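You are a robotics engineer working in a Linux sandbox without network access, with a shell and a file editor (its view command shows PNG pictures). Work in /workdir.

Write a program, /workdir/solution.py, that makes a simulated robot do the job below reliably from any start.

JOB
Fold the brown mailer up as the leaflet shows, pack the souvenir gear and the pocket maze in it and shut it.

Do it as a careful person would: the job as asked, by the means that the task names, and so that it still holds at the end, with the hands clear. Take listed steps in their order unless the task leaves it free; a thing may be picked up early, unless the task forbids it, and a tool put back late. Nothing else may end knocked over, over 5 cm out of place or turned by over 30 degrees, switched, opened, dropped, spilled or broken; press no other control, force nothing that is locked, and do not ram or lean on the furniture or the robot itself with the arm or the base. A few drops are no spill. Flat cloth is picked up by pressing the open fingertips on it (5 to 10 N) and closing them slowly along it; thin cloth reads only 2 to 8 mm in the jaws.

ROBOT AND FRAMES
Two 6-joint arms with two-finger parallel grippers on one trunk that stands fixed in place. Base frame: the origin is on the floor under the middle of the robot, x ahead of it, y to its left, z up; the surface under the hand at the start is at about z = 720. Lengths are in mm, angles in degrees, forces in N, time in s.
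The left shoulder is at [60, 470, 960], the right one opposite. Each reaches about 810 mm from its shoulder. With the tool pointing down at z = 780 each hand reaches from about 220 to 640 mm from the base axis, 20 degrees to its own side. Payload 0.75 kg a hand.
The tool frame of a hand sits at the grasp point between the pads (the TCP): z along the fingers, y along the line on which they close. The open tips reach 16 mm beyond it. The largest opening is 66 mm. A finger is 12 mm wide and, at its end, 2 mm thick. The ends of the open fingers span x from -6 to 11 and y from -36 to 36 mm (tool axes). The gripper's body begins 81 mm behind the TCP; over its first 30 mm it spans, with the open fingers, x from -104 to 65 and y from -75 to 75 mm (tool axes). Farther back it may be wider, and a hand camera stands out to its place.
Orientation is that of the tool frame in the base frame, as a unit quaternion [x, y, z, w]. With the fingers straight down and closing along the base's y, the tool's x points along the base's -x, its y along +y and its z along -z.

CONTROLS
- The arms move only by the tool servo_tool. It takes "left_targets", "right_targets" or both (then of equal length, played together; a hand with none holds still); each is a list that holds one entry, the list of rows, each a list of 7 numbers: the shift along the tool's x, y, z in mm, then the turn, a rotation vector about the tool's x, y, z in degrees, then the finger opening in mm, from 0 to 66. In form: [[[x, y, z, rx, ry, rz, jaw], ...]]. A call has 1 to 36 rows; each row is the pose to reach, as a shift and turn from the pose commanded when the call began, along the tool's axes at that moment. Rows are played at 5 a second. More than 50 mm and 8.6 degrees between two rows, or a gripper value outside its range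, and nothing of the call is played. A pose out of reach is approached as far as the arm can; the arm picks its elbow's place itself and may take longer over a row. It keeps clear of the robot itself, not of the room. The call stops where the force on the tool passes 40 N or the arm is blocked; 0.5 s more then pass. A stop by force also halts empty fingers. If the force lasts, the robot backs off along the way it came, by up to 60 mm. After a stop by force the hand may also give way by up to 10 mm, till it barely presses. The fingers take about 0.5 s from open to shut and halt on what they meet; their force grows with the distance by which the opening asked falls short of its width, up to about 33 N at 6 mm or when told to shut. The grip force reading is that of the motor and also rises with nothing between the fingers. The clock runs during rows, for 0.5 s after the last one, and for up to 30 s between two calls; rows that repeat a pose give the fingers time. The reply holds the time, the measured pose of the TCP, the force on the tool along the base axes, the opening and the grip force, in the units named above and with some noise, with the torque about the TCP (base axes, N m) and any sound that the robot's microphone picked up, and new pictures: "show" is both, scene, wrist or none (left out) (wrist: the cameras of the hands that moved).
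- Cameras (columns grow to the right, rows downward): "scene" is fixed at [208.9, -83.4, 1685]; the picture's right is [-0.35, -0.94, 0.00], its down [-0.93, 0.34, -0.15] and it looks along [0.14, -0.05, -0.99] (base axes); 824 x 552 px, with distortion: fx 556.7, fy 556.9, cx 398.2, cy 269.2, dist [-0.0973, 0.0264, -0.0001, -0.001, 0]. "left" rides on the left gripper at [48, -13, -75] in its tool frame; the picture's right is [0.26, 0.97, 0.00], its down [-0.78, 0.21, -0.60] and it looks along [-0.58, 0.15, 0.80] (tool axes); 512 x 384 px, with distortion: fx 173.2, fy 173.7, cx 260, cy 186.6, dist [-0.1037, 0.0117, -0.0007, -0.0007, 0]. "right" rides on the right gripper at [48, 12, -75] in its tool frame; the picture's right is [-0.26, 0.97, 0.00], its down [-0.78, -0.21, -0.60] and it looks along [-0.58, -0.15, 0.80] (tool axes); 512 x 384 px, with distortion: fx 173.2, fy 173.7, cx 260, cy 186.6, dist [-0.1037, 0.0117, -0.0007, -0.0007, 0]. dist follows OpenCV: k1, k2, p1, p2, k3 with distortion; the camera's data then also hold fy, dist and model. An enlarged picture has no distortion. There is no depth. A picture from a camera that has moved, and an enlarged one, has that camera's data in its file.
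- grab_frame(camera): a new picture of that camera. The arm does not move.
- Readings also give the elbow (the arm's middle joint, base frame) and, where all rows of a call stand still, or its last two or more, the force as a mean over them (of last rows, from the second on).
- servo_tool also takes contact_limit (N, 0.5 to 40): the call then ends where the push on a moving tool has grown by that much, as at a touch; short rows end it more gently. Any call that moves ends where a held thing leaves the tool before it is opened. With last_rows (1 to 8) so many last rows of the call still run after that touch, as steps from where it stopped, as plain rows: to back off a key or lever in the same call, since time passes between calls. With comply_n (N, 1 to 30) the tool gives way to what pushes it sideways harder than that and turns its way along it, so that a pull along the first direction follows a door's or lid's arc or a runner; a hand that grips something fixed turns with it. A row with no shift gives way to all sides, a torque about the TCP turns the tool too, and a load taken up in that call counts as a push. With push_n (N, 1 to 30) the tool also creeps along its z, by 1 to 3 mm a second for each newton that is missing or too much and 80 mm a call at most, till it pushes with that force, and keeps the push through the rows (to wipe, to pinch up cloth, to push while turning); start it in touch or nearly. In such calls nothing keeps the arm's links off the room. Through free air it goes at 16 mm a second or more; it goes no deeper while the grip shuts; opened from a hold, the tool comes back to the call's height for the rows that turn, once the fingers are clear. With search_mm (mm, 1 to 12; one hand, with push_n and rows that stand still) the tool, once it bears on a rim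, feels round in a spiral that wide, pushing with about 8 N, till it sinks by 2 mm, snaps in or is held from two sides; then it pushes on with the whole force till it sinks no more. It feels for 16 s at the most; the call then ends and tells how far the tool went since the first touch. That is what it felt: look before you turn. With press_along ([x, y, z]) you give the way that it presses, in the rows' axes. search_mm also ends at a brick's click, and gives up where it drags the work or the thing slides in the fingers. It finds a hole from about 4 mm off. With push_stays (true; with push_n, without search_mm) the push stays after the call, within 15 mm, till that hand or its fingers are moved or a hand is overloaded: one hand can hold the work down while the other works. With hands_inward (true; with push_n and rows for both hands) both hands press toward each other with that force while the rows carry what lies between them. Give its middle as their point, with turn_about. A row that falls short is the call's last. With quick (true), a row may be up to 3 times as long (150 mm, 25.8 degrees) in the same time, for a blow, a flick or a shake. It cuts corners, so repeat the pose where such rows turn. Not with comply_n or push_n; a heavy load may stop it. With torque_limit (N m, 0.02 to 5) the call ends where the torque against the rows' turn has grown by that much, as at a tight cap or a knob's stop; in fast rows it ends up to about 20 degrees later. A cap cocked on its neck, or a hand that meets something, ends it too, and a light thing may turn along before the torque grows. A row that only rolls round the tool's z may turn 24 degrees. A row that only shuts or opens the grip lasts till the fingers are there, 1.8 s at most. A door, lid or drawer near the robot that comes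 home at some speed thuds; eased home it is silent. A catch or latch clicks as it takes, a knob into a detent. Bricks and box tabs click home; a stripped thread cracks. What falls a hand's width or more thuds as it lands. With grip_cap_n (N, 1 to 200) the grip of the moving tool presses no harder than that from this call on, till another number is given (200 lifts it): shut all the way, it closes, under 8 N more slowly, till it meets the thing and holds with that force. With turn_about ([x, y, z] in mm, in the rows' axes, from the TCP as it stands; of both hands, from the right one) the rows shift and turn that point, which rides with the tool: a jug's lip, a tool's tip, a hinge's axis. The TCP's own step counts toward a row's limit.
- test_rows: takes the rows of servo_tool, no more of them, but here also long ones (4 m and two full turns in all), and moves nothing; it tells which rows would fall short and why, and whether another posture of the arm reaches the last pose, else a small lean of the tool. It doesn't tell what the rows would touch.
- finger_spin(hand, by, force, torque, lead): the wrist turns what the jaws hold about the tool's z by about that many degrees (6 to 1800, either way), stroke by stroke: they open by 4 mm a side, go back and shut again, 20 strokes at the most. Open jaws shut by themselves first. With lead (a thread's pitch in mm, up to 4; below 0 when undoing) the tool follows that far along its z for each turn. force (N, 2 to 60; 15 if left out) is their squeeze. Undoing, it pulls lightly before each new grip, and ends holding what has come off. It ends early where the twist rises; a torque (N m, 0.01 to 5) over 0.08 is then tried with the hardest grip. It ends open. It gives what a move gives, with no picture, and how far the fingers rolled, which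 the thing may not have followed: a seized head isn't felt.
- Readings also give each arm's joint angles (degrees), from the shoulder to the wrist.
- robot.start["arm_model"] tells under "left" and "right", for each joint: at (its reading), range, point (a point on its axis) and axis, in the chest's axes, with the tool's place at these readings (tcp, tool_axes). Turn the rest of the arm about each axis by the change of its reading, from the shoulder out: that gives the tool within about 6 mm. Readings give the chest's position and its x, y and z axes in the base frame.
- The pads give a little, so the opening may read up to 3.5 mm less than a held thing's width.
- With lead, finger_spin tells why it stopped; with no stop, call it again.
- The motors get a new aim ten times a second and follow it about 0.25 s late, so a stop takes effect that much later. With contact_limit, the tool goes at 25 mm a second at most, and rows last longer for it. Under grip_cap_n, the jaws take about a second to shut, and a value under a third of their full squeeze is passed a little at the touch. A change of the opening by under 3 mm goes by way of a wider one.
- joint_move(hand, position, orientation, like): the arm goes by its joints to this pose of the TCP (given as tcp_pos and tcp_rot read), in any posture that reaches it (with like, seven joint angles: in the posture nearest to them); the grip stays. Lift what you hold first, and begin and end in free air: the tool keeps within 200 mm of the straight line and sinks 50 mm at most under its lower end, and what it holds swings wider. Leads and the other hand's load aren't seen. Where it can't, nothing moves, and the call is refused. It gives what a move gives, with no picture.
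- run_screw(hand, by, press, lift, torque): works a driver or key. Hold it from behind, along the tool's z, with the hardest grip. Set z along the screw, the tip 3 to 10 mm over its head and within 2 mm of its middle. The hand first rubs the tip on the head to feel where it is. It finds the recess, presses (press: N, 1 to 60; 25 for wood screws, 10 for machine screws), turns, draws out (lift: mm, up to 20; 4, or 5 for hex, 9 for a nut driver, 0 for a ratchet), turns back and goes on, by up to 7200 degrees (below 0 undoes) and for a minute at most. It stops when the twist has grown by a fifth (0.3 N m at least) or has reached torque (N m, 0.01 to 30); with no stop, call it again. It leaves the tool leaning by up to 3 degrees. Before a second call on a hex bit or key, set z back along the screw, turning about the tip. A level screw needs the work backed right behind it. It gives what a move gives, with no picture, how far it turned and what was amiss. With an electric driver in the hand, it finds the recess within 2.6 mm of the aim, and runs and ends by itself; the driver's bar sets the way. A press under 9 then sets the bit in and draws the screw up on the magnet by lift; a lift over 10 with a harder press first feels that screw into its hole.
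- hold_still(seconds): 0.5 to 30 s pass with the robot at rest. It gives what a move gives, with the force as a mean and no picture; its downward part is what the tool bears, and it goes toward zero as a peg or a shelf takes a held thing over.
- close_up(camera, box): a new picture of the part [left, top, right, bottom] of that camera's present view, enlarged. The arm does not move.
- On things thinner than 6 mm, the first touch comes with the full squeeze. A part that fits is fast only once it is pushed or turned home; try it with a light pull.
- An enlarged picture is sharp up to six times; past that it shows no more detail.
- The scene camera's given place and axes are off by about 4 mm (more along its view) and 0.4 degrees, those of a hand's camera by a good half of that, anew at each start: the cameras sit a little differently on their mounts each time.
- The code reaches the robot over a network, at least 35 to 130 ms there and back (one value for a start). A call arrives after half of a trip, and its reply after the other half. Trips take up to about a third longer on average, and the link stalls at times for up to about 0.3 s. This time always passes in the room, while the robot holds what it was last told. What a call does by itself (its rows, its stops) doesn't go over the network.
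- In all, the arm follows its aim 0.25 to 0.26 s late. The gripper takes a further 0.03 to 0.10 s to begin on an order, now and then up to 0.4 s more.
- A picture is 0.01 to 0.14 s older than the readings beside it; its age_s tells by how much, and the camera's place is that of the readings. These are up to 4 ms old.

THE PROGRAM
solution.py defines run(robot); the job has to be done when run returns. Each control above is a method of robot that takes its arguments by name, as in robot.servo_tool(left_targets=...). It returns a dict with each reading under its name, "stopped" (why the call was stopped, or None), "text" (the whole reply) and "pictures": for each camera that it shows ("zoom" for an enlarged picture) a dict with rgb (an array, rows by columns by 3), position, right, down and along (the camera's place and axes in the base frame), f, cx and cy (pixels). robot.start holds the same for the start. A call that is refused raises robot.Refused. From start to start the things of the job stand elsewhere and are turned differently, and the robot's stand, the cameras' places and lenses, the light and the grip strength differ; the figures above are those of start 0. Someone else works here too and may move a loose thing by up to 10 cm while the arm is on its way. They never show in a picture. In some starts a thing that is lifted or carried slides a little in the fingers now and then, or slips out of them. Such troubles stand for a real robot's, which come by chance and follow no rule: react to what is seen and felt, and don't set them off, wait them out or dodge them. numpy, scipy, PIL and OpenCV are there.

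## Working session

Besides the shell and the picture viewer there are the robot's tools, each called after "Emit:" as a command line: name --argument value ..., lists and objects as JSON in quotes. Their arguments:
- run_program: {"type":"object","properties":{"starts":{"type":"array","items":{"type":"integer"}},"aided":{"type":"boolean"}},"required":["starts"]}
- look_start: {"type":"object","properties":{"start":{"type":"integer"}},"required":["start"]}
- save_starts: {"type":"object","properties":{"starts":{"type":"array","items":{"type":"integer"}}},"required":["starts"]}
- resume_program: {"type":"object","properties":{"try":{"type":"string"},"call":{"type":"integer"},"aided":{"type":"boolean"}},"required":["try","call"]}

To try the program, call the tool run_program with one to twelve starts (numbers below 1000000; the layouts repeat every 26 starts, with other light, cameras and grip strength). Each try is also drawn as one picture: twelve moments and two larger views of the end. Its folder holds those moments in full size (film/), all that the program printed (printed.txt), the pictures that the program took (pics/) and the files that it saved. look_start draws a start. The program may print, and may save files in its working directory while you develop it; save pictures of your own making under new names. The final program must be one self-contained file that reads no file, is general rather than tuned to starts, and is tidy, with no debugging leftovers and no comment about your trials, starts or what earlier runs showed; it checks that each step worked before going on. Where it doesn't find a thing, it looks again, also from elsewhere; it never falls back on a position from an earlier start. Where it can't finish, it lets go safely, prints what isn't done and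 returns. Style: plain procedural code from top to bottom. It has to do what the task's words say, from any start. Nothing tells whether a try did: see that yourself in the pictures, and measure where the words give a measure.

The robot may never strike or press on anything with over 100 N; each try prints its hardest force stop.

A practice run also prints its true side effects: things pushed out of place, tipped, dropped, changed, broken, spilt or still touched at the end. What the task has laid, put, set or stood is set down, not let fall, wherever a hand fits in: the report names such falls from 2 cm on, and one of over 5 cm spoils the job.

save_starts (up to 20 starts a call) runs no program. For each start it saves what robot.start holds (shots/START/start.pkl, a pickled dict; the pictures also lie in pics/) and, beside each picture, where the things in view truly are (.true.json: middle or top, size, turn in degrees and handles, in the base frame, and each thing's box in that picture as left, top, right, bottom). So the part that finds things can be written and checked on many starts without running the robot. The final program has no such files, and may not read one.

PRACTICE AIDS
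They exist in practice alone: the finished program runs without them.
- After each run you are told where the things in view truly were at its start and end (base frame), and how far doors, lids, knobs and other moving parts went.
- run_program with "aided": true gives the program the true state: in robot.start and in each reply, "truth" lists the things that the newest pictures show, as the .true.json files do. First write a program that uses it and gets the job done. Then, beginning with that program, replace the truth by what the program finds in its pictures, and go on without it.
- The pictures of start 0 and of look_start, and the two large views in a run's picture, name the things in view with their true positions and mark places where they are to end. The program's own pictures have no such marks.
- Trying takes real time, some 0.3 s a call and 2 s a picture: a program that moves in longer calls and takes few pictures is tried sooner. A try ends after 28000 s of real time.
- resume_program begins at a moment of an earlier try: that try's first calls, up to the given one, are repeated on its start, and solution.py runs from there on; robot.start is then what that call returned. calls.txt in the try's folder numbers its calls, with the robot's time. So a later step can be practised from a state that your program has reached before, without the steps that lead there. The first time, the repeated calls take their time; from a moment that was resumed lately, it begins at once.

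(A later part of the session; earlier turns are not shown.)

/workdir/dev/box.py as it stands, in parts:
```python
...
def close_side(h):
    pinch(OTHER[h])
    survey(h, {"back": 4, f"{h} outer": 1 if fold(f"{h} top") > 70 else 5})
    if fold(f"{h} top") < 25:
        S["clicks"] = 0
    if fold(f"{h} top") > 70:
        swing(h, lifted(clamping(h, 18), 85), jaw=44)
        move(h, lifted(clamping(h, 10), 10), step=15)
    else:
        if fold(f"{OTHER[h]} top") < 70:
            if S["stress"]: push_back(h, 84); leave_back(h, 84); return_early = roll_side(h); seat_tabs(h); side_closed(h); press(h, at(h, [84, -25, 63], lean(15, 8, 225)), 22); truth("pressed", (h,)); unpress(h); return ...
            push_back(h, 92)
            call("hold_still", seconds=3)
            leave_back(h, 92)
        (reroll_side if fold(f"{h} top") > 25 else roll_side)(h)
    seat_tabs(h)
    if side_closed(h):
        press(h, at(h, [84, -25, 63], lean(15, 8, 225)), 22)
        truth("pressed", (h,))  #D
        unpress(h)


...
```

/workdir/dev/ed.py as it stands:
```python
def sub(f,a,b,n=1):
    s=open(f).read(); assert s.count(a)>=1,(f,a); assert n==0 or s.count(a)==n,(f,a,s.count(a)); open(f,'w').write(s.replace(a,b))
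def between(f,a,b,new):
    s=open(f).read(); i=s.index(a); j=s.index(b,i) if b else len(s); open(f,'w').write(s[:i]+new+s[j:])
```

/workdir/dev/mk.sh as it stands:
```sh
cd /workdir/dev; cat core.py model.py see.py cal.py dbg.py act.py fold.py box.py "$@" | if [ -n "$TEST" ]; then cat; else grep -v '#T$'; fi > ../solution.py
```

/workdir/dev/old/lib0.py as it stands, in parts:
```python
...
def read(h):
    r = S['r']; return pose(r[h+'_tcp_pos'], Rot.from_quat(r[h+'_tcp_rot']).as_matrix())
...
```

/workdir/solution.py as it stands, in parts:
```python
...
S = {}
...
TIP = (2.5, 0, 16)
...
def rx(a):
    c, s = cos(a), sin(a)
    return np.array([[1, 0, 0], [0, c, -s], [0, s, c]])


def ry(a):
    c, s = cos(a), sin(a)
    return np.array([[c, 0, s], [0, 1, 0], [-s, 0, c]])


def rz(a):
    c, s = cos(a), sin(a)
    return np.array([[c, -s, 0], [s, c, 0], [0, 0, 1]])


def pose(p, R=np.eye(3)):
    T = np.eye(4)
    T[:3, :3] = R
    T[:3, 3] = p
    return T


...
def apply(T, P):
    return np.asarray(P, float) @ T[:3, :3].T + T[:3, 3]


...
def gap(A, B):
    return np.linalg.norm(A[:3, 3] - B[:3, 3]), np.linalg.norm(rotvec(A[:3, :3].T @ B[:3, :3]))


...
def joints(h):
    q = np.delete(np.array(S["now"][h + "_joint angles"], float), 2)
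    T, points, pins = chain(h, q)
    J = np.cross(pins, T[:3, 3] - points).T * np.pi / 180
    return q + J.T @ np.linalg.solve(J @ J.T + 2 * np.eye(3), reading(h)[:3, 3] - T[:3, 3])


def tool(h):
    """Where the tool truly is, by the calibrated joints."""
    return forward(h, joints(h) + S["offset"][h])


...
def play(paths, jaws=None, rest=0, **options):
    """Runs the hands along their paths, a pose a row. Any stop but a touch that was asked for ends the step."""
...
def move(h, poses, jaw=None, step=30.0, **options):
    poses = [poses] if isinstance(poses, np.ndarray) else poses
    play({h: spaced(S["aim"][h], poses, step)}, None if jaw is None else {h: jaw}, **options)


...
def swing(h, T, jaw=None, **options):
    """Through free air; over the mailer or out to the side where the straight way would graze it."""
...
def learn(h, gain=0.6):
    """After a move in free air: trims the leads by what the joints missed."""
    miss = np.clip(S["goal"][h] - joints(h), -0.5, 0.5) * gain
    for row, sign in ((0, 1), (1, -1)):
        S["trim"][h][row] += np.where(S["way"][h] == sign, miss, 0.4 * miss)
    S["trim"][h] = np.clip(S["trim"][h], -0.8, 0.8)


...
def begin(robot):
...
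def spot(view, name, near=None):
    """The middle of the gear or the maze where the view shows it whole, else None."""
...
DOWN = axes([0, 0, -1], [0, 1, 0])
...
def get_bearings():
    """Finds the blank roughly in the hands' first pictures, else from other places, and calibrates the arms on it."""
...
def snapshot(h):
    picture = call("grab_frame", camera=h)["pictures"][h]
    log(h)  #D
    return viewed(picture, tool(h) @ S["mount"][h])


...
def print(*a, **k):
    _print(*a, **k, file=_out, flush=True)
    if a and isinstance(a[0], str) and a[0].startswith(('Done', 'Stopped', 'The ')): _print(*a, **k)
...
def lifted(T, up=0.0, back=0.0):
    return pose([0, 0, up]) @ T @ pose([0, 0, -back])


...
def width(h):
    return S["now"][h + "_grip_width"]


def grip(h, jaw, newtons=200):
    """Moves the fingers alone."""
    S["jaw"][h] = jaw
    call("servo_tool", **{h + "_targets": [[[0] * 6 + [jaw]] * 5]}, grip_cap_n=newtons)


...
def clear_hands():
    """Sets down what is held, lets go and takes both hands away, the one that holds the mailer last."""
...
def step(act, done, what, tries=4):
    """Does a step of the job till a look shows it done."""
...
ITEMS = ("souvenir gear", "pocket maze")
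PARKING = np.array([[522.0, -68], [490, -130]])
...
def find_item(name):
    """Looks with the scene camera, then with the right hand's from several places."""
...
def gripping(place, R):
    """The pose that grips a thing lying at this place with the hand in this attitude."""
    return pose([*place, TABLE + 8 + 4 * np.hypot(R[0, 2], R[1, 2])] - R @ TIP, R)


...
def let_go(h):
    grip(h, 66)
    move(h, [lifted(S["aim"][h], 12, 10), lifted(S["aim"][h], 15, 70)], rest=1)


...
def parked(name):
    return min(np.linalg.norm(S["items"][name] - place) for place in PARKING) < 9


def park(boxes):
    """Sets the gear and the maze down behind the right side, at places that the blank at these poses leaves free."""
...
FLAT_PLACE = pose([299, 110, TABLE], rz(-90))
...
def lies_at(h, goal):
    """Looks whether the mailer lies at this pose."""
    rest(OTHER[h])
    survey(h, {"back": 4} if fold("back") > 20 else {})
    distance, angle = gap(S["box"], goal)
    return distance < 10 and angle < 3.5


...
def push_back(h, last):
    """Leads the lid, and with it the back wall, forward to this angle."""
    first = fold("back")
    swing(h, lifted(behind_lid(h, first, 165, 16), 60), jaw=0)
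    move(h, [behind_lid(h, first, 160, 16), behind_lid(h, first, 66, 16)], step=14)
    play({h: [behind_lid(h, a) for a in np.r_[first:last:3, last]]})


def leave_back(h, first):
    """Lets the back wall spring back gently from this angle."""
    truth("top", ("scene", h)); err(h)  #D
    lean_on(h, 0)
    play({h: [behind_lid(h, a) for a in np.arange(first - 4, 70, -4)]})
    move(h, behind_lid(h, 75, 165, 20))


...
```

```bash
cd /workdir; cat dev/model.py dev/see.py dev/cal.py
```

```text
# ---------------------------------------------------------------- the mailer
# Its frame: origin under the middle of the floor, u to the right, v toward the lid, w up.

CARD = 2.4


def both_sides(half):
    return half + [(-u, v) for u, v in half[::-1]]


def both_ends(half):
    return half + [(u, -v) for u, v in half[::-1]]


# name: parent, the way it points when flat, where its crease lies along that way, outline
PANELS = {
    "floor": (None, (0, 0), 0, both_sides([(88.3, -52.4), (88.3, 52.4)])),
    "front": ("floor", (0, -1), 52.4, both_sides([(5.5, -102.3), (9.5, -106.3), (11, -111.8), (85.8, -111.8), (85.8, -52.4)])),
    "back": ("floor", (0, 1), 52.4, both_sides([(85.8, 52.4), (85.8, 111.4)])),
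    "lid": ("back", (0, 1), 111.4, both_sides([(78, 111.4), (78, 213)])),
    "tuck": ("lid", (0, 1), 213, both_sides([(72.5, 213), (72.5, 244.5), (70.9, 252.7), (66.2, 259.7), (59.2, 264.4), (51, 266)])),
}
EAR = [(85, 55.5), (128.8, 55.5), (133.1, 59.8), (133.1, 94), (108, 108.3), (85, 109.7)]
SIDE_PANELS = {
    "front ear": ("front", 85, [(u, -v) for u, v in EAR[::-1]]),
    "back ear": ("back", 85, EAR),
    "wing": ("lid", 77, [(77, 114.1), (85, 115.1), (93, 118.4), (102, 124.6), (110.7, 133.6), (120.2, 146), (127, 157.5),
                         (127, 188.6), (77, 207.2)]),
    "outer": ("floor", 88.3, both_ends([(88.3, -54.3), (147.4, -54.3)])),
    "top": ("outer", 147.4, both_ends([(147.4, -50.2), (154.1, -50.2)])),
    "inner": ("top", 154.1, both_ends([(154.1, -50.2), (210.6, -47), (210.6, -38), (213.9, -35.4), (213.9, -19.6), (210.6, -17)])),
}
for hand, sign in SIDE.items():
    for part, (parent, crease, outline) in SIDE_PANELS.items():
        PANELS[f"{hand} {part}"] = (parent if parent in PANELS else f"{hand} {parent}", (sign, 0), crease,
                                    [(sign * u, v) for u, v in outline[::sign]])


def placed(name, folds):
    """Takes a panel's points from the flat blank to where they are with the creases at these angles."""
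    parent, way, crease, _ = PANELS[name]
    if parent is None:
        return np.eye(4)
    pin = np.array([way[0] * crease, way[1] * crease, CARD / 2])
    R = turn(np.array([way[1], -way[0], 0.0]) * folds.get(name, 0.0))
    return placed(parent, folds) @ pose(pin - R @ pin, R)


def frames_of(box, folds):
    return {name: box @ placed(name, folds) for name in PANELS}


def distance_map(outline):
    outside = cv2.fillPoly(np.ones((600, 600), np.uint8), [np.round((np.array(outline) + 300) * 16).astype(np.int32)], 0, shift=4)
    return cv2.distanceTransform(outside, cv2.DIST_L2, 5)


def block(*ranges, step=15):
    return np.stack(np.meshgrid(*(np.linspace(a, b, int(np.ceil((b - a) / step)) + 1) for a, b in ranges)), -1).reshape(-1, 3)


BESIDE = {name: distance_map(panel[3]) for name, panel in PANELS.items()}
BODY = np.vstack([block((-20, 20), (-75, 75), (-101, -76)), block((-113, -62), (-24, 24), (-138, -100)),
                  block((20, 64), (-24, 24), (-96, -73)), block((-30, 30), (-30, 30), (-215, -100))])
FINGER = np.vstack([block((-4 - d / 3, 9 + d / 3), (0.1 * d, min(2 + 0.4 * d, 27)), (16 - d, 16 - d)) for d in range(0, 80, 13)])


def hand_points(T, jaw):
    finger = FINGER + [0, jaw / 2, 0]
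    return apply(T, np.vstack([BODY, finger, finger * [1, -1, 1]]))


def off_platform(h, T, jaw=66.0):
    """How far the hand at this pose keeps from the robot's platform, as the robot reckons it from its motors."""
    q = solve(h, T)
    points = hand_points(T if q is None else forward(h, q - S["offset"][h]), jaw)
    return float(np.maximum(points[:, 0] - 178, points[:, 2] - 856).min())


def room(h, T, jaw=66.0):
    """How far the hand at this pose keeps from the mailer and from the robot's platform."""
    if "box" not in S:
        return 99.0
    points, least = hand_points(T, jaw), off_platform(h, T, jaw)
    for name, F in frames_of(S["box"], S["folds"]).items():
        P = apply(inv(F), points)
        cells = np.clip(np.round(P[:, :2] + 300), 0, 599).astype(int)
        least = min(least, np.hypot(BESIDE[name][cells[:, 1], cells[:, 0]], P[:, 2] - CARD / 2).min())
    return float(least)


UPRIGHT = axes([0, 0, -1], [-1, 0, 0])


def lean(out=0.0, fore=0.0, spin=0.0):
    """A hand's attitude over the mailer's right half: leaning to the right, leaning to the robot, turned about itself."""
    return ry(out) @ rx(fore) @ UPRIGHT @ rz(spin)


def at(h, place, R, point=TIP):
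    """The tool pose that puts this point of the hand at a place of the mailer; mirrored for the left hand."""
    T = pose(np.asarray(place, float) - R @ point, R)
    return S["box"] @ np.diag([SIDE[h], 1, 1, 1]) @ T @ np.diag([1, SIDE[h], 1, 1])


# ---------------------------------------------------------------- seeing the mailer

def edge_samples(outline):
    """Points along a panel's outline, each with the way the edge runs and the way out of the panel."""
    corners = np.array(outline, float)
    hand = np.sign(cv2.contourArea(corners.astype(np.float32), oriented=True))
    rows = []
    for a, b in zip(corners, np.roll(corners, -1, 0)):
        n = int(np.linalg.norm(b - a) / 4)
        way = unit(b - a)
        rows += [[[*(a + (b - a) * (i + 0.5) / n), 0], [*way, 0], [hand * way[1], -hand * way[0], 0]] for i in range(n)]
    return np.array(rows)


EDGES = {name: edge_samples(panel[3]) for name, panel in PANELS.items()}


def camera_pose(picture):
    return pose(picture["position"], np.stack([picture["right"], picture["down"], picture["along"]], 1))


def project(view, C, P):
    d = (P - C[:3, 3]) @ C[:3, :3]
    x, y = d[..., 0] / np.maximum(d[..., 2], 1e-3), d[..., 1] / np.maximum(d[..., 2], 1e-3)
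    k1, k2, p1, p2, k3 = view["dist"]
    r = np.minimum(x * x + y * y, 7)
    g = 1 + k1 * r + k2 * r * r + k3 * r ** 3
    x, y = x * g + 2 * p1 * x * y + p2 * (r + 2 * x * x), y * g + p1 * (r + 2 * y * y) + 2 * p2 * x * y
    return np.clip(np.stack([view["cx"] + view["f"] * x, view["cy"] + view["fy"] * y], -1), -9999, 9999)


def sample(image, at_pixels):
    pixels = at_pixels.astype(np.float32)
    return cv2.remap(image, pixels[..., 0], pixels[..., 1], cv2.INTER_LINEAR, borderValue=(np.nan,) * 4)


def table_grid(step):
    x, y = np.meshgrid(np.arange(150.0, 720, step), np.arange(-420.0, 400, step), indexing="ij")
    return np.stack([x, y, np.full_like(x, TABLE)], -1)


def viewed(picture, C):
    """A picture with its camera's place and with how much each pixel looks like card, gear or maze."""
    view = {"f": picture["f"], "fy": picture.get("fy", picture["f"]), "cx": picture["cx"], "cy": picture["cy"],
            "dist": picture.get("dist", [0] * 5), "C": C}
    view["rgb"] = picture["rgb"]  #D
    rgb = picture["rgb"].astype(np.float32)
    light = cv2.blur(rgb.mean(2), (5, 5))
    bright, glare, balance = np.percentile(light, 85), np.zeros_like(light), np.ones(3)
    table = sample(cv2.blur(rgb, (3, 3)), project(view, C, table_grid(10)[9:42, 26:])).reshape(-1, 3)
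    table = table[(table.mean(1) + 5 > 0.4 * bright) & (table.max(1) < 250) & (table[:, 1] < 1.08 * table.mean(1))] + 5
    if len(table) > 20:
        warmth = table[:, 0] / table[:, 2]
        table = table[warmth < np.percentile(warmth, 8) + 0.08]
        balance = np.clip(np.median(table / table.mean(1)[:, None], 0), 0.88, 1.12)
    view["level"] = np.percentile(table, 75) if len(table) else -1  #D
    if len(table) <= 20 or np.percentile(table, 75) > 200:
        # Overexposed: the card's colour is lost where it is clipped, but it is still lighter than the table.
        glare = np.clip((rgb[..., 0] - 240) / 13, 0, 1)
    white = cv2.erode(((rgb.min(2) > 249) & (glare > 0)).astype(np.uint8), np.ones((9, 9)))
    red, green, blue = np.moveaxis(rgb / balance.astype(np.float32), 2, 0)
    view["souvenir gear"] = ((green - red) / (green + 25) > 0.11) & (green > blue) & (light > 20)
    view["pocket maze"] = (red - green - np.abs(green - blue)) / (red + 25) > 0.14
    tan = red - blue + glare * np.maximum(30 - red + blue, 0)
    dark = (light < 0.27 * bright) & (cv2.blur(tan, (5, 5)) < 0.2 * (light + 20))
    hidden = cv2.dilate(cv2.erode(dark.astype(np.uint8), np.ones((3, 3))), np.ones((11, 11)))
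    hidden |= cv2.dilate((view["souvenir gear"] | view["pocket maze"]).astype(np.uint8), np.ones((5, 5)))
    view["tan"] = np.where(hidden | white, np.nan, cv2.GaussianBlur(tan, (0, 0), 0.7))
    view["card"] = np.where(hidden, np.nan, cv2.GaussianBlur(np.clip(tan / (light + 20) * 5.5, 0, 1), (0, 0), 1.5))
    return view


def beside(eye, points, name, F, face=CARD / 2):
    """How far from a panel the rays from the eye through these points pass, in its plane."""
    start, ways = apply(inv(F), eye), (points - eye) @ F[:3, :3]
    far = (face - start[2]) / np.where(ways[:, 2] == 0, 1e-9, ways[:, 2])
    cells = np.clip(np.round(start[:2] + far[:, None] * ways[:, :2] + 300), 0, 599).astype(int)
    return np.where(far > 0, BESIDE[name][cells[:, 1], cells[:, 0]], 99)


def covered(eye, points, frames, margin=0):
    """Whether the rays from the eye through these points meet one of the panels."""
    return np.any([beside(eye, points, name, F) <= margin for name, F in frames.items()], 0)


def silhouette(view, C, frames):
    """The samples of the mailer's outline in a view: their panels' points, and in the room a step of one pixel outward."""
    eye, own, places, steps = C[:3, 3], {}, [], []
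    faces = {name: CARD * (apply(inv(F), eye)[2] > CARD / 2) for name, F in frames.items()}
    for name, F in frames.items():
        own[name] = EDGES[name][:, 0] + [0, 0, faces[name]]
        P = apply(F, own[name])
        across = np.cross(EDGES[name][:, 1] @ F[:3, :3].T, P - eye)
        across /= np.linalg.norm(across, axis=1)[:, None]
        outward = (across * (EDGES[name][:, 2] @ F[:3, :3].T)).sum(1)
        places.append(P)
        steps.append(across * (np.sign(outward) * (np.abs(outward) > 0.15) * np.abs((P - eye) @ C[:3, 2]) / view["f"])[:, None])
    places, steps = np.vstack(places), np.vstack(steps)
    owners = np.repeat(list(own), [len(p) for p in own.values()])
    pixels = project(view, C, places)
    keep = steps.any(1) & (pixels > 4).all(1) & (pixels < np.array(view["tan"].shape[::-1]) - 5).all(1)
    for n in (3, 7):
        keep[keep] = ~covered(eye, (places + n * steps)[keep], frames)
    for name, F in frames.items():
        keep[keep] = (owners[keep] == name) | (beside(eye, (places + 0.5 * steps)[keep], name, F, faces[name]) > 0)
    return {name: points[keep[owners == name]] for name, points in own.items()}, places[keep], steps[keep]


def fit(views, box, folds, doubt, slack=(0.6, 0.25), radii=(10, 7, 5, 3, 2, 2)):
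    """Lays the model's outline on the card's edges in the views.

    doubt tells how far the place, the turn and each named crease may be off, slack the same for the cameras.
    Returns the box's pose, the folds, the cameras, the share of the outline that was found, and the information matrix.
    """
    names = [name for name in doubt if name in PANELS]
    sigma = np.r_[doubt["place"], doubt["place"], doubt["turn"], [doubt[name] for name in names], np.tile(np.repeat(slack, 3), len(views))]

    def state(x):
        cameras = [view["C"] @ nudge(c) for view, c in zip(views, x[3 + len(names):].reshape(-1, 6))]
        return box @ pose([x[0], x[1], 0], rz(x[2])), {**folds, **{n: folds.get(n, 0) + d for n, d in zip(names, x[3:])}}, cameras

    def pixels(x, owns):
        B, angles, cameras = state(x)
        frames = frames_of(B, angles)
        return np.vstack([project(view, C, np.vstack([apply(frames[name], P) for name, P in own.items()]))
                          for view, C, own in zip(views, cameras, owns)])

    x = np.zeros(len(sigma))
    for radius in radii:
        B, angles, cameras = state(x)
        owns, normals, profiles = [], [], []
        along = np.arange(-radius, radius + 0.01, 0.25)
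        for view, C in zip(views, cameras):
            own, places, steps = silhouette(view, C, frames_of(B, angles))
            owns.append(own)
            if len(places):
                uv = project(view, C, places)
                way = project(view, C, places + steps) - uv
                normals.append(way / np.linalg.norm(way, axis=1)[:, None])
                outward = normals[-1][:, None]
                line = uv[:, None] + outward * along[:, None]
                profiles.append(sample(view["tan"], line - 0.6 * outward) - sample(view["tan"], line + 0.6 * outward))
        if not profiles:
            return box, folds, cameras, 0.0, None
        normal, profile = np.vstack(normals), np.vstack(profiles)
        clear = np.isfinite(profile[:, np.abs(along) <= 2]).all(1)
        profile = np.nan_to_num(profile)
        best = (profile * (1 - 0.4 * (along / radius) ** 2)).argmax(1)
        found = clear & (profile.max(1) > 4) & (best > 0) & (best < len(along) - 1)
        here = pixels(x, owns)
        J = np.stack([((pixels(x + 0.01 * e, owns) - here) * normal).sum(1) / 0.01 for e in np.eye(len(x))], 1)
        step = np.zeros(len(x))
        for spread in (radius, radius / 2, radius / 3, radius / 4, radius / 4):
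            weight = found / (1 + ((along[best] - J @ step) / spread) ** 2) / 0.7 ** 2
            H = (J.T * weight) @ J + np.diag(sigma ** -2.0)
            step = np.linalg.solve(H, (J.T * weight) @ along[best] - x / sigma ** 2)
        x += step
    good = found & (np.abs(along[best] - J @ step) < 1.0)
    return *state(x), good.sum() / max(clear.sum(), 40), H


def search(views, box, folds, reach, twist):
    """The mailer's pose, within this reach and twist, at which it covers the most card and leaves the least beside it."""
    frames = frames_of(np.eye(4), folds)
    inside = np.vstack([apply(F, (EDGES[name][::7, 0] * 0.7 + EDGES[name][:, 0].mean(0) * 0.3)) for name, F in frames.items()])
    for stride in (12, 3):
        shifts = np.arange(-reach, reach + 1, stride)
        shifts = np.stack(np.meshgrid(shifts, shifts, [0]), -1).reshape(-1, 1, 3)
        turns = np.arange(-twist, twist + 0.1, stride / 2.5)
        score = np.zeros((len(turns), len(shifts)))
        for view in views:
            _, rim, steps = silhouette(view, view["C"], frames_of(box, folds))
            outside = apply(inv(box), rim + 12 * steps / np.linalg.norm(steps, axis=1)[:, None])[::3]
            for points, sign in ((inside, 1), (outside, -1)):
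                for i, a in enumerate(turns if len(points) else []):
                    card = sample(view["card"], project(view, view["C"], apply(box @ pose([0, 0, 0], rz(a)), points) + shifts))
                    score[i] += sign * np.nan_to_num(card - 0.4).mean(1)
        i, j = np.unravel_index(score.argmax(), score.shape)
        box, reach, twist = pose(shifts[j, 0]) @ box @ pose([0, 0, 0], rz(turns[i])), 12, 4.8
    return box


def note_unfolded(view, name, angles):
    """Notes a panel as lying at the first of these angles at which the view shows card standing out from the rest."""
    rim = EDGES[name][:, 0]
    inside = np.vstack([rim * f + rim.mean(0) * (1 - f) for f in (0.3, 0.55, 0.8)])
    for angle in angles:
        points = apply(S["box"] @ placed(name, {**S["folds"], name: angle}), inside)
        card = sample(view["card"], project(view, view["C"], points[None]))[0]
        card = card[np.isfinite(card) & ~covered(view["C"][:3, 3], points, frames_of(S["box"], S["folds"]), 7)]
        print("  probe", name, angle, len(card), "%.2f" % card.mean() if len(card) else "")  #D
        if len(card) > 24 and card.mean() > 0.7:
            S["folds"][name] = angle
            return


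def spot(view, name, near=None):
    """The middle of the gear or the maze where the view shows it whole, else None."""
    pixels = project(view, view["C"], table_grid(1)[:, :720] + [0, 0, 9])
    mask = (sample(view[name].astype(np.float32), pixels) > 0.5).astype(np.uint8)
    mask = cv2.morphologyEx(mask, cv2.MORPH_CLOSE, np.ones((5, 5)))
    best = None
    for outline in cv2.findContours(mask, cv2.RETR_EXTERNAL, cv2.CHAIN_APPROX_SIMPLE)[0]:
        sides = cv2.minAreaRect(outline)[1]
        hull = cv2.moments(cv2.convexHull(outline))
        if min(sides) > 49 and max(sides) < 115 and hull["m00"] > 1950:
            middle = np.array([hull["m01"] / hull["m00"] + 150, hull["m10"] / hull["m00"] - 420])
            if best is None or (near is not None and np.linalg.norm(middle - near) < np.linalg.norm(best - near)):
                best = middle
    return best


# ---------------------------------------------------------------- calibrating the arms on the flat blank

DOWN = axes([0, 0, -1], [0, 1, 0])
SIGHTS = ((40, 130, 840, 10, 0, 0), (70, 60, 810, 35, 0, -70), (110, 40, 830, 5, -20, -80),
          (60, 20, 800, 45, -10, 10), (30, 90, 810, 40, 10, 80), (90, 110, 830, 10, -15, 70))


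def rough_view(camera):
    picture = call("grab_frame", camera=camera)["pictures"][camera]
    return viewed(picture, camera_pose(picture))


def straightened(view, box):
    """The view with its camera turned by some degrees so that the blank's outline lies on the card's edge."""
    _, rim, steps = silhouette(view, view["C"], frames_of(box, {}))
    if not len(rim):
        return view
    tries = [view["C"] @ nudge([0, 0, 0, a, b, c]) for a in range(-7, 8) for b in range(-7, 8) for c in range(-4, 5, 2)]
    both = np.stack([rim - 3 * steps, rim + 3 * steps])
    return {**view, "C": max(tries, key=lambda C: np.nansum(-np.diff(sample(view["card"], project(view, C, both)), axis=0)))}


def sight(view):
    """The camera's place over the blank and how sure that is; None if the blank is not made out."""
    for reach in (0, 60):
        box = search([view], S["box"], {}, reach, 12) if reach else S["box"]
        _, _, (C,), share, H = fit([straightened(view, box)], box, {}, {"place": 1e-3, "turn": 1e-3}, (15, 5), (10, 8, 6, 4, 3, 2, 2))
        print(round(share, 2), end=" ")  #D
        if share > 0.72:
            S["box"] = pose([*(view["C"][:2, 3] - C[:2, 3]), 0]) @ box
            spread = np.linalg.inv(H[3:, 3:]) + np.diag([0.15] * 3 + [0.04] * 3) ** 2
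            return inv(box) @ C, np.linalg.cholesky(np.linalg.inv(spread)).T
    return None


def sight_blank(h):
    """For several postures: the joints, the camera's mount, the camera's place over the blank, and how sure that is."""
    side, sights = SIDE[h], []
    for x, y, z, tilt, pitch, spin in SIGHTS:
        T = pose([S["box"][0, 3] + x, S["box"][1, 3] - side * y, z], rx(side * tilt) @ ry(pitch) @ DOWN @ rz(side * spin))
        for _ in range(40):
            if solve(h, T) is None or solve(h, T)[2] < 45:
                T[1, 3] -= side * 10
        swing(h, T, jaw=66, rest=1)
        learn(h, 0.4)
        view = rough_view(h)
        seen = sight(view)
        if seen:
            sights.append((joints(h), inv(reading(h)) @ view["C"], *seen))
    swing(h, pose([300, -330 * side, 900], DOWN))
    return sights


def calibrate():
    """Finds the joints' offsets, the cameras' mounts and the blank's pose that agree with all sights."""
    sights = {h: sight_blank(h) for h in HANDS}
    if min(len(sights[h]) for h in HANDS) < 4:
        return False
    sigma = np.r_[[0.7, 0.3, 0.3, 3, 1.5, 2.5, 2, 2, 2, 0.25, 0.25, 0.25] * 2, 20, 20, 5]

    def parts(x):
        offsets = {h: x[12 * i:12 * i + 6] for i, h in enumerate(HANDS)}
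        mounts = {h: sights[h][0][1] @ nudge(x[12 * i + 6:12 * i + 12]) for i, h in enumerate(HANDS)}
        return offsets, mounts, S["box"] @ pose([x[24], x[25], 0], rz(x[26]))

    def misses(x):
        offsets, mounts, box = parts(x)
        rows = [x / sigma]
        for h in HANDS:
            for q, _, C, weight in sights[h]:
                D = inv(box @ C) @ forward(h, q + offsets[h]) @ mounts[h]
                rows.append(weight @ np.r_[D[:3, 3], rotvec(D[:3, :3])])
        return np.concatenate(rows)

    best = least_squares(misses, np.zeros(27), method="lm")
    print("calib", np.sqrt(np.mean(best.fun[27:] ** 2)), best.x, parts(best.x)[2][:2, 3])  #D
    if np.sqrt(np.mean(best.fun[27:] ** 2)) > 3.5:
        return False
    S["offset"], S["mount"], S["box"] = parts(best.x)
    S["aim"] = {h: tool(h) for h in HANDS}
    return True


def get_bearings():
    """Finds the blank roughly in the hands' first pictures, else from other places, and calibrates the arms on it."""
    views = [viewed(picture, camera_pose(picture)) for h, picture in S["robot"].start["pictures"].items() if h in HANDS]
    for places in ((), ((320, 60, 1000),), ((280, 160, 980), (380, 20, 960))):
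        for h in HANDS:
            jump(h, pose([300, -380 * SIDE[h], 950], DOWN))
        for h in HANDS:
            for x, y, z in places:
                swing(h, pose([x, -y * SIDE[h], z], DOWN), rest=1)
                views.append(rough_view(h))
                swing(h, pose([300, -380 * SIDE[h], 950], DOWN))
        S["box"], views = search(views, pose([340, 60, TABLE], rz(-90)), {}, 204, 72), []
        if calibrate():
            return
    raise Failed("the flat mailer was not found")


def snapshot(h):
    picture = call("grab_frame", camera=h)["pictures"][h]
    log(h)  #D
    return viewed(picture, tool(h) @ S["mount"][h])


def observe(h, doubts=(), options=({},)):
    """Updates the mailer's pose and the doubted creases from the hand's camera, trying each option for the creases.

    Returns the view, or None if the mailer is not made out in it.
    """
    views, doubt = [snapshot(h)], {"place": 8, "turn": 3, **dict(doubts)}
    guesses = [{**S["folds"], **option} for option in options]
    fits = [fit(views, S["box"], folds, doubt) for folds in guesses]
    if max(f[3] for f in fits) < 0.7:
        fits += [fit(views, search(views, S["box"], folds, 120, 34), folds, doubt) for folds in guesses]
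    box, folds, _, share, _ = max(fits, key=lambda f: f[3])
    dbg_fit(h, box, folds, [f[3] for f in fits], doubt)  #D
    if share < 0.55:
        return None
    S["box"], S["folds"] = box, folds
    return views[0]
```

```bash
cd /workdir; sed -n 172,225p runs/076_start13/dbg.txt | cut -c1-200; awk '$1>=395 && $1<=453' runs/078_start107/calls.txt | awk '{printf "%s:%s:%s ", $1,$2,substr($4,1,3)}'; grep -h "TEXT" runs/07*/dbg.txt | sed -E 's/[0-9.]+/N/g' | cut -c1-200 | sort | uniq -c | sort -rn | head -20
```

```text
pinched j2.2 g32.9 F[ 2.7 -0.6  4.6] TRUTH [380.0, 41.0, 723.0] -90.0 1 bw=85.4 fw=89.8 lbe=80.3 lfe=85.2 liw=14.8 low=41.9 rbe=89.4 rfe=89.5 riw=99.9 row=89.6 rwt=79.3
  fit left 0.90 [375.   37.8] -91.0 moved [ 0.6 -6.4] b=84.2 lo=41.8
survey TRUTH [381.0, 42.0, 721.0] -90.0 0 bw=85.4 fw=90.9 lbe=80.3 lfe=86.4 liw=14.8 llw=15.2 low=41.9 rbe=89.4 rfe=89.5 riw=99.9 row=89.6 rwt=79.3
detour left [11, 14] 14
swept TRUTH [382.0, 42.0, 721.0] -90.0 0 bw=82.6 fw=91.2 lbe=89.5 lfe=89.6 liw=33.2 llw=15.0 low=90.0 lwt=84.2 rbe=89.4 riw=99.9 row=89.6 rwt=79.3
 l tip [-99.9 -26.9  44.9] err [ 1.2  1.8 -0.3] rot [ 0.2 -0.5  0.2] F [4.1 4.3 7.2] w 65.7 0.3
squeezed TRUTH [383.0, 42.0, 721.0] -90.0 0 bw=83.6 fw=91.2 lbe=89.6 lfe=89.6 liw=108.1 low=90.1 lwt=72.0 rbe=89.4 rfe=89.5 riw=99.9 row=89.6 rwt=79.3
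 l tip [-86.2 -14.2  11.1] err [-0.2  1.8  0.1] rot [-0.1  0.1  0.1] F [-5.5 -3.   6.8] w 8.7 15.7
TEXT 473 ['heard: click, click']
rocked TRUTH [383.0, 43.0, 722.0] -90.0 0 bw=83.6 fw=91.3 lbe=89.9 lfe=89.8 liw=100.3 low=90.4 lwt=80.1 rbe=89.4 rfe=89.5 riw=99.9 row=89.6 rwt=79.3
 l tip [-86.9 -14.2   9.6] err [-0.9  1.8 -1.4] rot [-0.3 -0.4  0.9] F [-10.9  -3.8   7.2] w 9.6 17.8
  fit left 0.90 0.61 [377.3  38.9] -90.5 moved [-1.1  2.3] b=82.3
survey TRUTH [382.0, 43.0, 721.0] -90.0 0 bw=83.6 fw=91.1 lbe=89.4 lfe=89.5 liw=99.3 llw=15.0 low=89.6 lwt=79.9 rbe=89.4 rfe=89.5 riw=99.9 row=89.6 rwt=79.3
  probe left outer 35 215 0.07
press l tip [-83.4 -26.3  61.8] err [ 0.6 -1.3 -1.2] rot [-0.3 -0.2 -0.3] F [ 3.4  2.  24.4] w 0.1 23.2
pressed TRUTH [382.0, 43.0, 721.0] -90.0 0 bw=83.6 fw=91.1 lbe=89.5 lfe=89.5 liw=96.6 llw=15.0 low=89.9 lwt=82.7 rbe=89.4 riw=99.9 row=89.6 rwt=79.3
  fit left 0.90 0.60 [377.6  38.8] -90.6 moved [0.2 0.3] b=82.2
survey TRUTH [382.0, 43.0, 721.0] -90.0 0 bw=83.6 fw=91.1 lbe=89.4 lfe=89.5 liw=96.3 llw=15.0 low=89.6 lwt=82.9 rbe=89.4 riw=99.9 row=89.6 rwt=79.3
  probe left outer 35 215 0.07
 TRUTH None None None 
MARK closed call 488 t 943.3
  fit right 0.95 [337.9  44.1] -90.0 moved [-4.1 -0.1] b=82.7
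survey TRUTH [343.0, 45.0, 721.0] -90.0 0 bw=83.6 fw=91.1 lfe=89.5 liw=96.3 llw=15.0 low=89.6 lwt=82.9 rbe=89.4 riw=99.9 row=89.6 rwt=79.3
detour right [4, 18] 18
pick pocket maze right [ 2.6  0.  -9.7] [ 490.3 -129.5] [ 487.5 -130.3] [495.0, -127.0, 728.0]
gripped j66.0 g0.2 F[ 7.2 -9.   8.4] TRUTH [343.0, 45.0, 721.0] -90.0 0 bw=83.6 lfe=89.5 llw=15.0 low=89.6 lwt=82.9 rbe=89.4 riw=99.9 row=89.6 rwt=79.3
detour right [4, 16] 16
  fit right 0.96 [337.8  43.6] -89.8 moved [ 0.5 -0. ] b=82.4
survey TRUTH [343.0, 45.0, 721.0] -90.0 0 bw=83.6 fw=91.1 lfe=89.5 llw=15.0 low=89.6 lwt=82.9 rbe=89.4 riw=99.9 row=89.6 rwt=79.3
inside pocket maze 0 
found pocket maze [ 495.8 -120.5] None
leg pocket maze [14.4]
pick pocket maze right [ 0.8  1.9 -9.8] [ 495.8 -120.5] [ 491.6 -131.1] [497.0, -128.0, 728.0]
gripped j52.7 g32.5 F[ 3.2 -4.4  4.4] TRUTH [343.0, 45.0, 721.0] -90.0 0 bw=83.6 fw=91.1 lbe=89.4 lfe=89.5 liw=96.3 llw=15.0 low=89.6 lwt=82.9 rbe=89.4 rfe=89.5 riw=99.9 row=89.6 rwt=79.3
carried pocket maze [ 493.7 -132.1]
detour right [15, 20] 20
pick pocket maze right [ 2.6  0.  -9.7] [ 493.7 -132.1] [ 490.8 -131.2] [498.0, -128.0, 728.0]
gripped j53.8 g33.5 F[ 3.3 -4.7  2.7] TRUTH [343.0, 45.0, 721.0] -90.0 0 bw=83.6 lbe=89.4 llw=15.0 low=89.6 lwt=82.9 rbe=89.4 rfe=89.5 riw=99.9 row=89.6 rwt=79.3
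down j54.0 g33.0 F[11.7 -4.6  3.1] TRUTH [343.0, 45.0, 721.0] -90.0 0 bw=83.6 fw=91.1 lbe=89.4 llw=15.0 low=89.6 lwt=82.9 rbe=89.4 rfe=89.5 riw=99.9 row=89.6 rwt=79.3
 r tip [-36.   10.8  19. ] err [-2.   0.8  2.2] rot [0.2 0.3 0. ] F [11.7 -4.6  3.1] w 54.0 33.0
inside pocket maze 703 [-37.7   9.8  14. ]
detour right [24, 25] 25
  fit right 0.97 [338.   43.8] -89.9 moved [-0.2  0.1] b=82.5
survey TRUTH [343.0, 45.0, 721.0] -90.0 0 bw=83.6 fw=91.1 lbe=89.4 liw=96.3 llw=15.0 low=89.6 lwt=82.9 rbe=89.4 rfe=89.5 riw=99.9 row=89.6 rwt=79.3
leg souvenir gear [12.5]
detour right [1, 10, 25] 25
pick souvenir gear right [ 2.1  6.1 -7.7] [523.8 -67.5] [522.6 -64.8] [527.0, -65.0, 728.0]
gripped j52.7 g33.0 F[ 5.  -6.6  3.5] TRUTH [343.0, 45.0, 721.0] -90.0 0 bw=83.6 llw=15.0 low=89.6 lwt=82.9 rbe=89.4 rfe=89.5 riw=99.9 row=89.6 rwt=79.3
carried souvenir gear [ 492.  -128.3]
pick souvenir gear right [ 2.6  0.  -9.7] [ 492.  -128.3] [ 489.  -133.3] [496.0, -130.0, 728.0]
gripped j53.7 g32.9 F[ 4.4 -5.8  3.3] TRUTH [343.0, 45.0, 721.0] -90.0 0 bw=83.6 lbe=89.4 liw=96.3 llw=15.0 low=89.6 lwt=82.9 rbe=89.4 rfe=89.5 riw=99.9 row=89.6 rwt=79.3
down j53.7 g32.8 F[10.3 -5.2  3. ] TRUTH [343.0, 45.0, 721.0] -90.0 0 bw=83.6 fw=91.1 lbe=89.4 llw=15.0 low=89.6 lwt=82.9 rbe=89.4 rfe=89.5 riw=99.9 row=89.6 rwt=79.3
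 r tip [33.8 -4.6 13.7] err [ 0.8 -0.6 -0.9] rot [-0.1 -0.3 -0.1] F [10.3 -5.2  3. ] w 53.7 32.8
inside souvenir gear 446 [35.2 -3.8 14. ]
395:809.9:ser 396:811.7:ser 397:814.3:hol 398:817.7:ser 399:818.5:ser 400:823.5:ser 401:825.0:ser 402:827.2:ser 403:828.0:ser 404:829.8:ser 405:831.4:ser 406:836.3:ser 407:836.4:gra 408:839.1:ser 409:840.3:ser 410:841.5:ser 411:842.2:ser 412:843.0:ser 413:845.0:ser 414:847.4:ser 415:847.5:gra 416:853.2:ser 417:854.0:joi 418:854.8:ser 419:856.6:ser 420:857.3:ser 421:859.1:ser 422:859.9:ser 423:861.7:ser 424:863.1:ser 425:863.2:gra 426:869.1:ser 427:869.1:gra 428:870.8:ser 429:871.6:ser 430:872.7:ser 431:873.5:ser 432:875.0:ser 433:876.7:ser 434:878.1:ser 435:882.3:ser 436:883.7:ser 437:885.7:ser 438:887.3:ser 439:889.7:ser 440:891.4:ser 441:891.5:gra 442:897.1:ser 443:897.2:gra 444:903.0:ser 445:903.1:gra 446:905.1:ser 447:906.0:ser 448:906.9:ser 449:907.7:ser 450:910.3:ser 451:911.9:ser 452:913.5:ser 453:916.1:ser      85 TEXT N ['heard: click, click']
      8 TEXT N ["left hand out of reach, approached as far as the arm can: row N (row N: the arm would meet the robot's body; short by N mm and N degrees)"]
      4 TEXT N ["right hand out of reach, approached as far as the arm can: row N (row N: the arm would meet the robot's body; short by N mm and N degrees)"]
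```

```bash
cd /workdir; grep -h "stopped" runs/*/dbg.txt runs/*/printed.txt | sed -E 's/[0-9.]+/N/g' | cut -c1-220 | sort | uniq -c | sort -rn | head -20; grep -l contact_limit runs/0[0-3]*/solution.py | head
```

```text
     17 stopped: N a row fell short
     13 stopped: N stopped in row N (left hand): the held thing left the tool; the commanded pose is now the measured one
     13 The step broke off: stopped in row N (left hand): the force on the tool passed its limit at N N (the readings are from after the stop); the commanded pose is now the measured one
     12 stopped: N stopped in row N (right hand): the force on the tool changed by as much as was asked; the commanded pose now lies on the row's line, as far along as the tool got
     11 The step broke off: stopped in row N (right hand): the force on the tool passed its limit at N N (the readings are from after the stop); the commanded pose is now the measured one
      9 stopped: N stopped in row N (right hand): the force on the tool passed its limit at N N (the readings are from after the stop); the commanded pose is now the measured one
      8 stopped: N stopped in row N (left hand): the force on the tool passed its limit at N N (the readings are from after the stop); the commanded pose is now the measured one
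      6 The right hand is not back at rest: stopped in row N (right hand): the arm was blocked; the commanded pose is now the measured one
      5 stopped: N stopped in row N (right hand): the held thing left the tool; the commanded pose is now the measured one
      5 STOP stopped in row N (left hand): the force on the tool passed its limit at N N (the readings are from after the stop); the commanded pose is now the measured one
      4 stopped: stopped in row N (right hand): the held thing left the tool; the commanded pose is now the measured one
      4 stopped: far off right N
      3 stopped: N stopped in row N (right hand): the arm was blocked; the commanded pose is now the measured one
      2 stopped: stopped in row N (left hand): the force on the tool passed its limit at N N (the readings are from after the stop); the commanded pose is now the measured one
      1 stopped: stopped in row N (right hand): the arm was blocked; the commanded pose is now the measured one
      1 stopped: stopped in row N (left hand): the held thing left the tool; the commanded pose is now the measured one
      1 stopped: resume refused right
      1 stopped: resume refused left
      1 stopped: far off left N
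      1 <run_path>NFailed: stopped in row N (right hand): the force on the tool passed its limit at N N (the readings are from after the stop); the commanded pose is now the measured one
runs/039_start23/solution.py
```

```bash
cd /workdir; mkdir -p dev_bak7; cp dev/{head,core,model,see,cal,dbg,act,fold,box,main}.py dev_bak7/; cd dev; python - <<'E'
from ed import *
import re
for f in ('box.py','main.py'):
    s=open(f).read(); s=''.join(l for l in s.splitlines(True) if not l.rstrip().endswith('#T')); open(f,'w').write(s)
sub('box.py','push_back(h, 92)','push_back(h, 87)')
sub('box.py','leave_back(h, 92)','leave_back(h, 87)')
E
cat > w1.py <<'E'


def run(robot):
    begin(robot)
    get_bearings()
    for name in ITEMS:
        find_item(name)
    step(lay_out, lambda: lies_at("left", FLAT_PLACE), "the blank could not be laid out", 7)
    step(lambda: park([S["box"]]), lambda: all(parked(name) for name in ITEMS), "x")
    h = "right"
    def e(tag, T):
        D = tool(h)[:3, 3] + tool(h)[:3, :3] @ TIP - apply(T, TIP); y = T[:3, 1]; f = np.cross(y, [0, 0, 1])
        print(" ", tag, "along %.1f side %.1f up %.1f" % (D @ f, D @ y, D[2]), "miss", np.round((S["goal"][h] - joints(h)) * 100).astype(int), "way", S["way"][h].astype(int), "trim", np.round(S["trim"][h] * 100).astype(int).tolist())
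    for k in range(3):
        for name in ITEMS:
            place = S["items"][name]
            R = rz(71) @ ry(-40) @ DOWN if np.linalg.norm(place - PARKING[0]) < 25 else ry(-15) @ DOWN
            swing(h, pose([338, -110, 870], rx(20) @ DOWN), jaw=66)
            swing(h, lifted(gripping(place, R), 15, 70), jaw=66, rest=1)
            e("over", S["aim"][h])
            learn(h)
            middle = spot(snapshot(h), name, place)
            before = np.array(S["all"][name]["centre"])
            T = gripping(middle, R)
            move(h, lifted(T, 12, 10), step=15)
            e("near", S["aim"][h])
            for _ in range(3):
                learn(h)
                if gap(tool(h), S["aim"][h])[0] < 0.8: break
                play({h: [S["aim"][h]]})
                e("sett", S["aim"][h])
            m2 = spot(snapshot(h), name, place)
            t0 = S["now"]["time"]
            move(h, T, step=6, contact_limit=24)
            e("down %.1f" % (S["now"]["time"] - t0), T)
            snapshot(h)
            grip(h, 0)
            e("shut", T)
            snapshot(h)
            D = np.array(S["all"][name]["centre"]) - before
            print("PICK", name, R[:, 2], "w", width(h), "item moved side %.1f along %.1f" % (D @ T[:3, 1], D @ np.cross(T[:3, 1], [0, 0, 1])), "second look", None if m2 is None else m2 - middle)
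            let_go(h)
            S["items"][name] = spot(snapshot(h), name, place)
    clear_hands()
E
sh mk.sh w1.py; cd ..; python -c "import ast;ast.parse(open('solution.py').read())"
```

```text
(no output)
```

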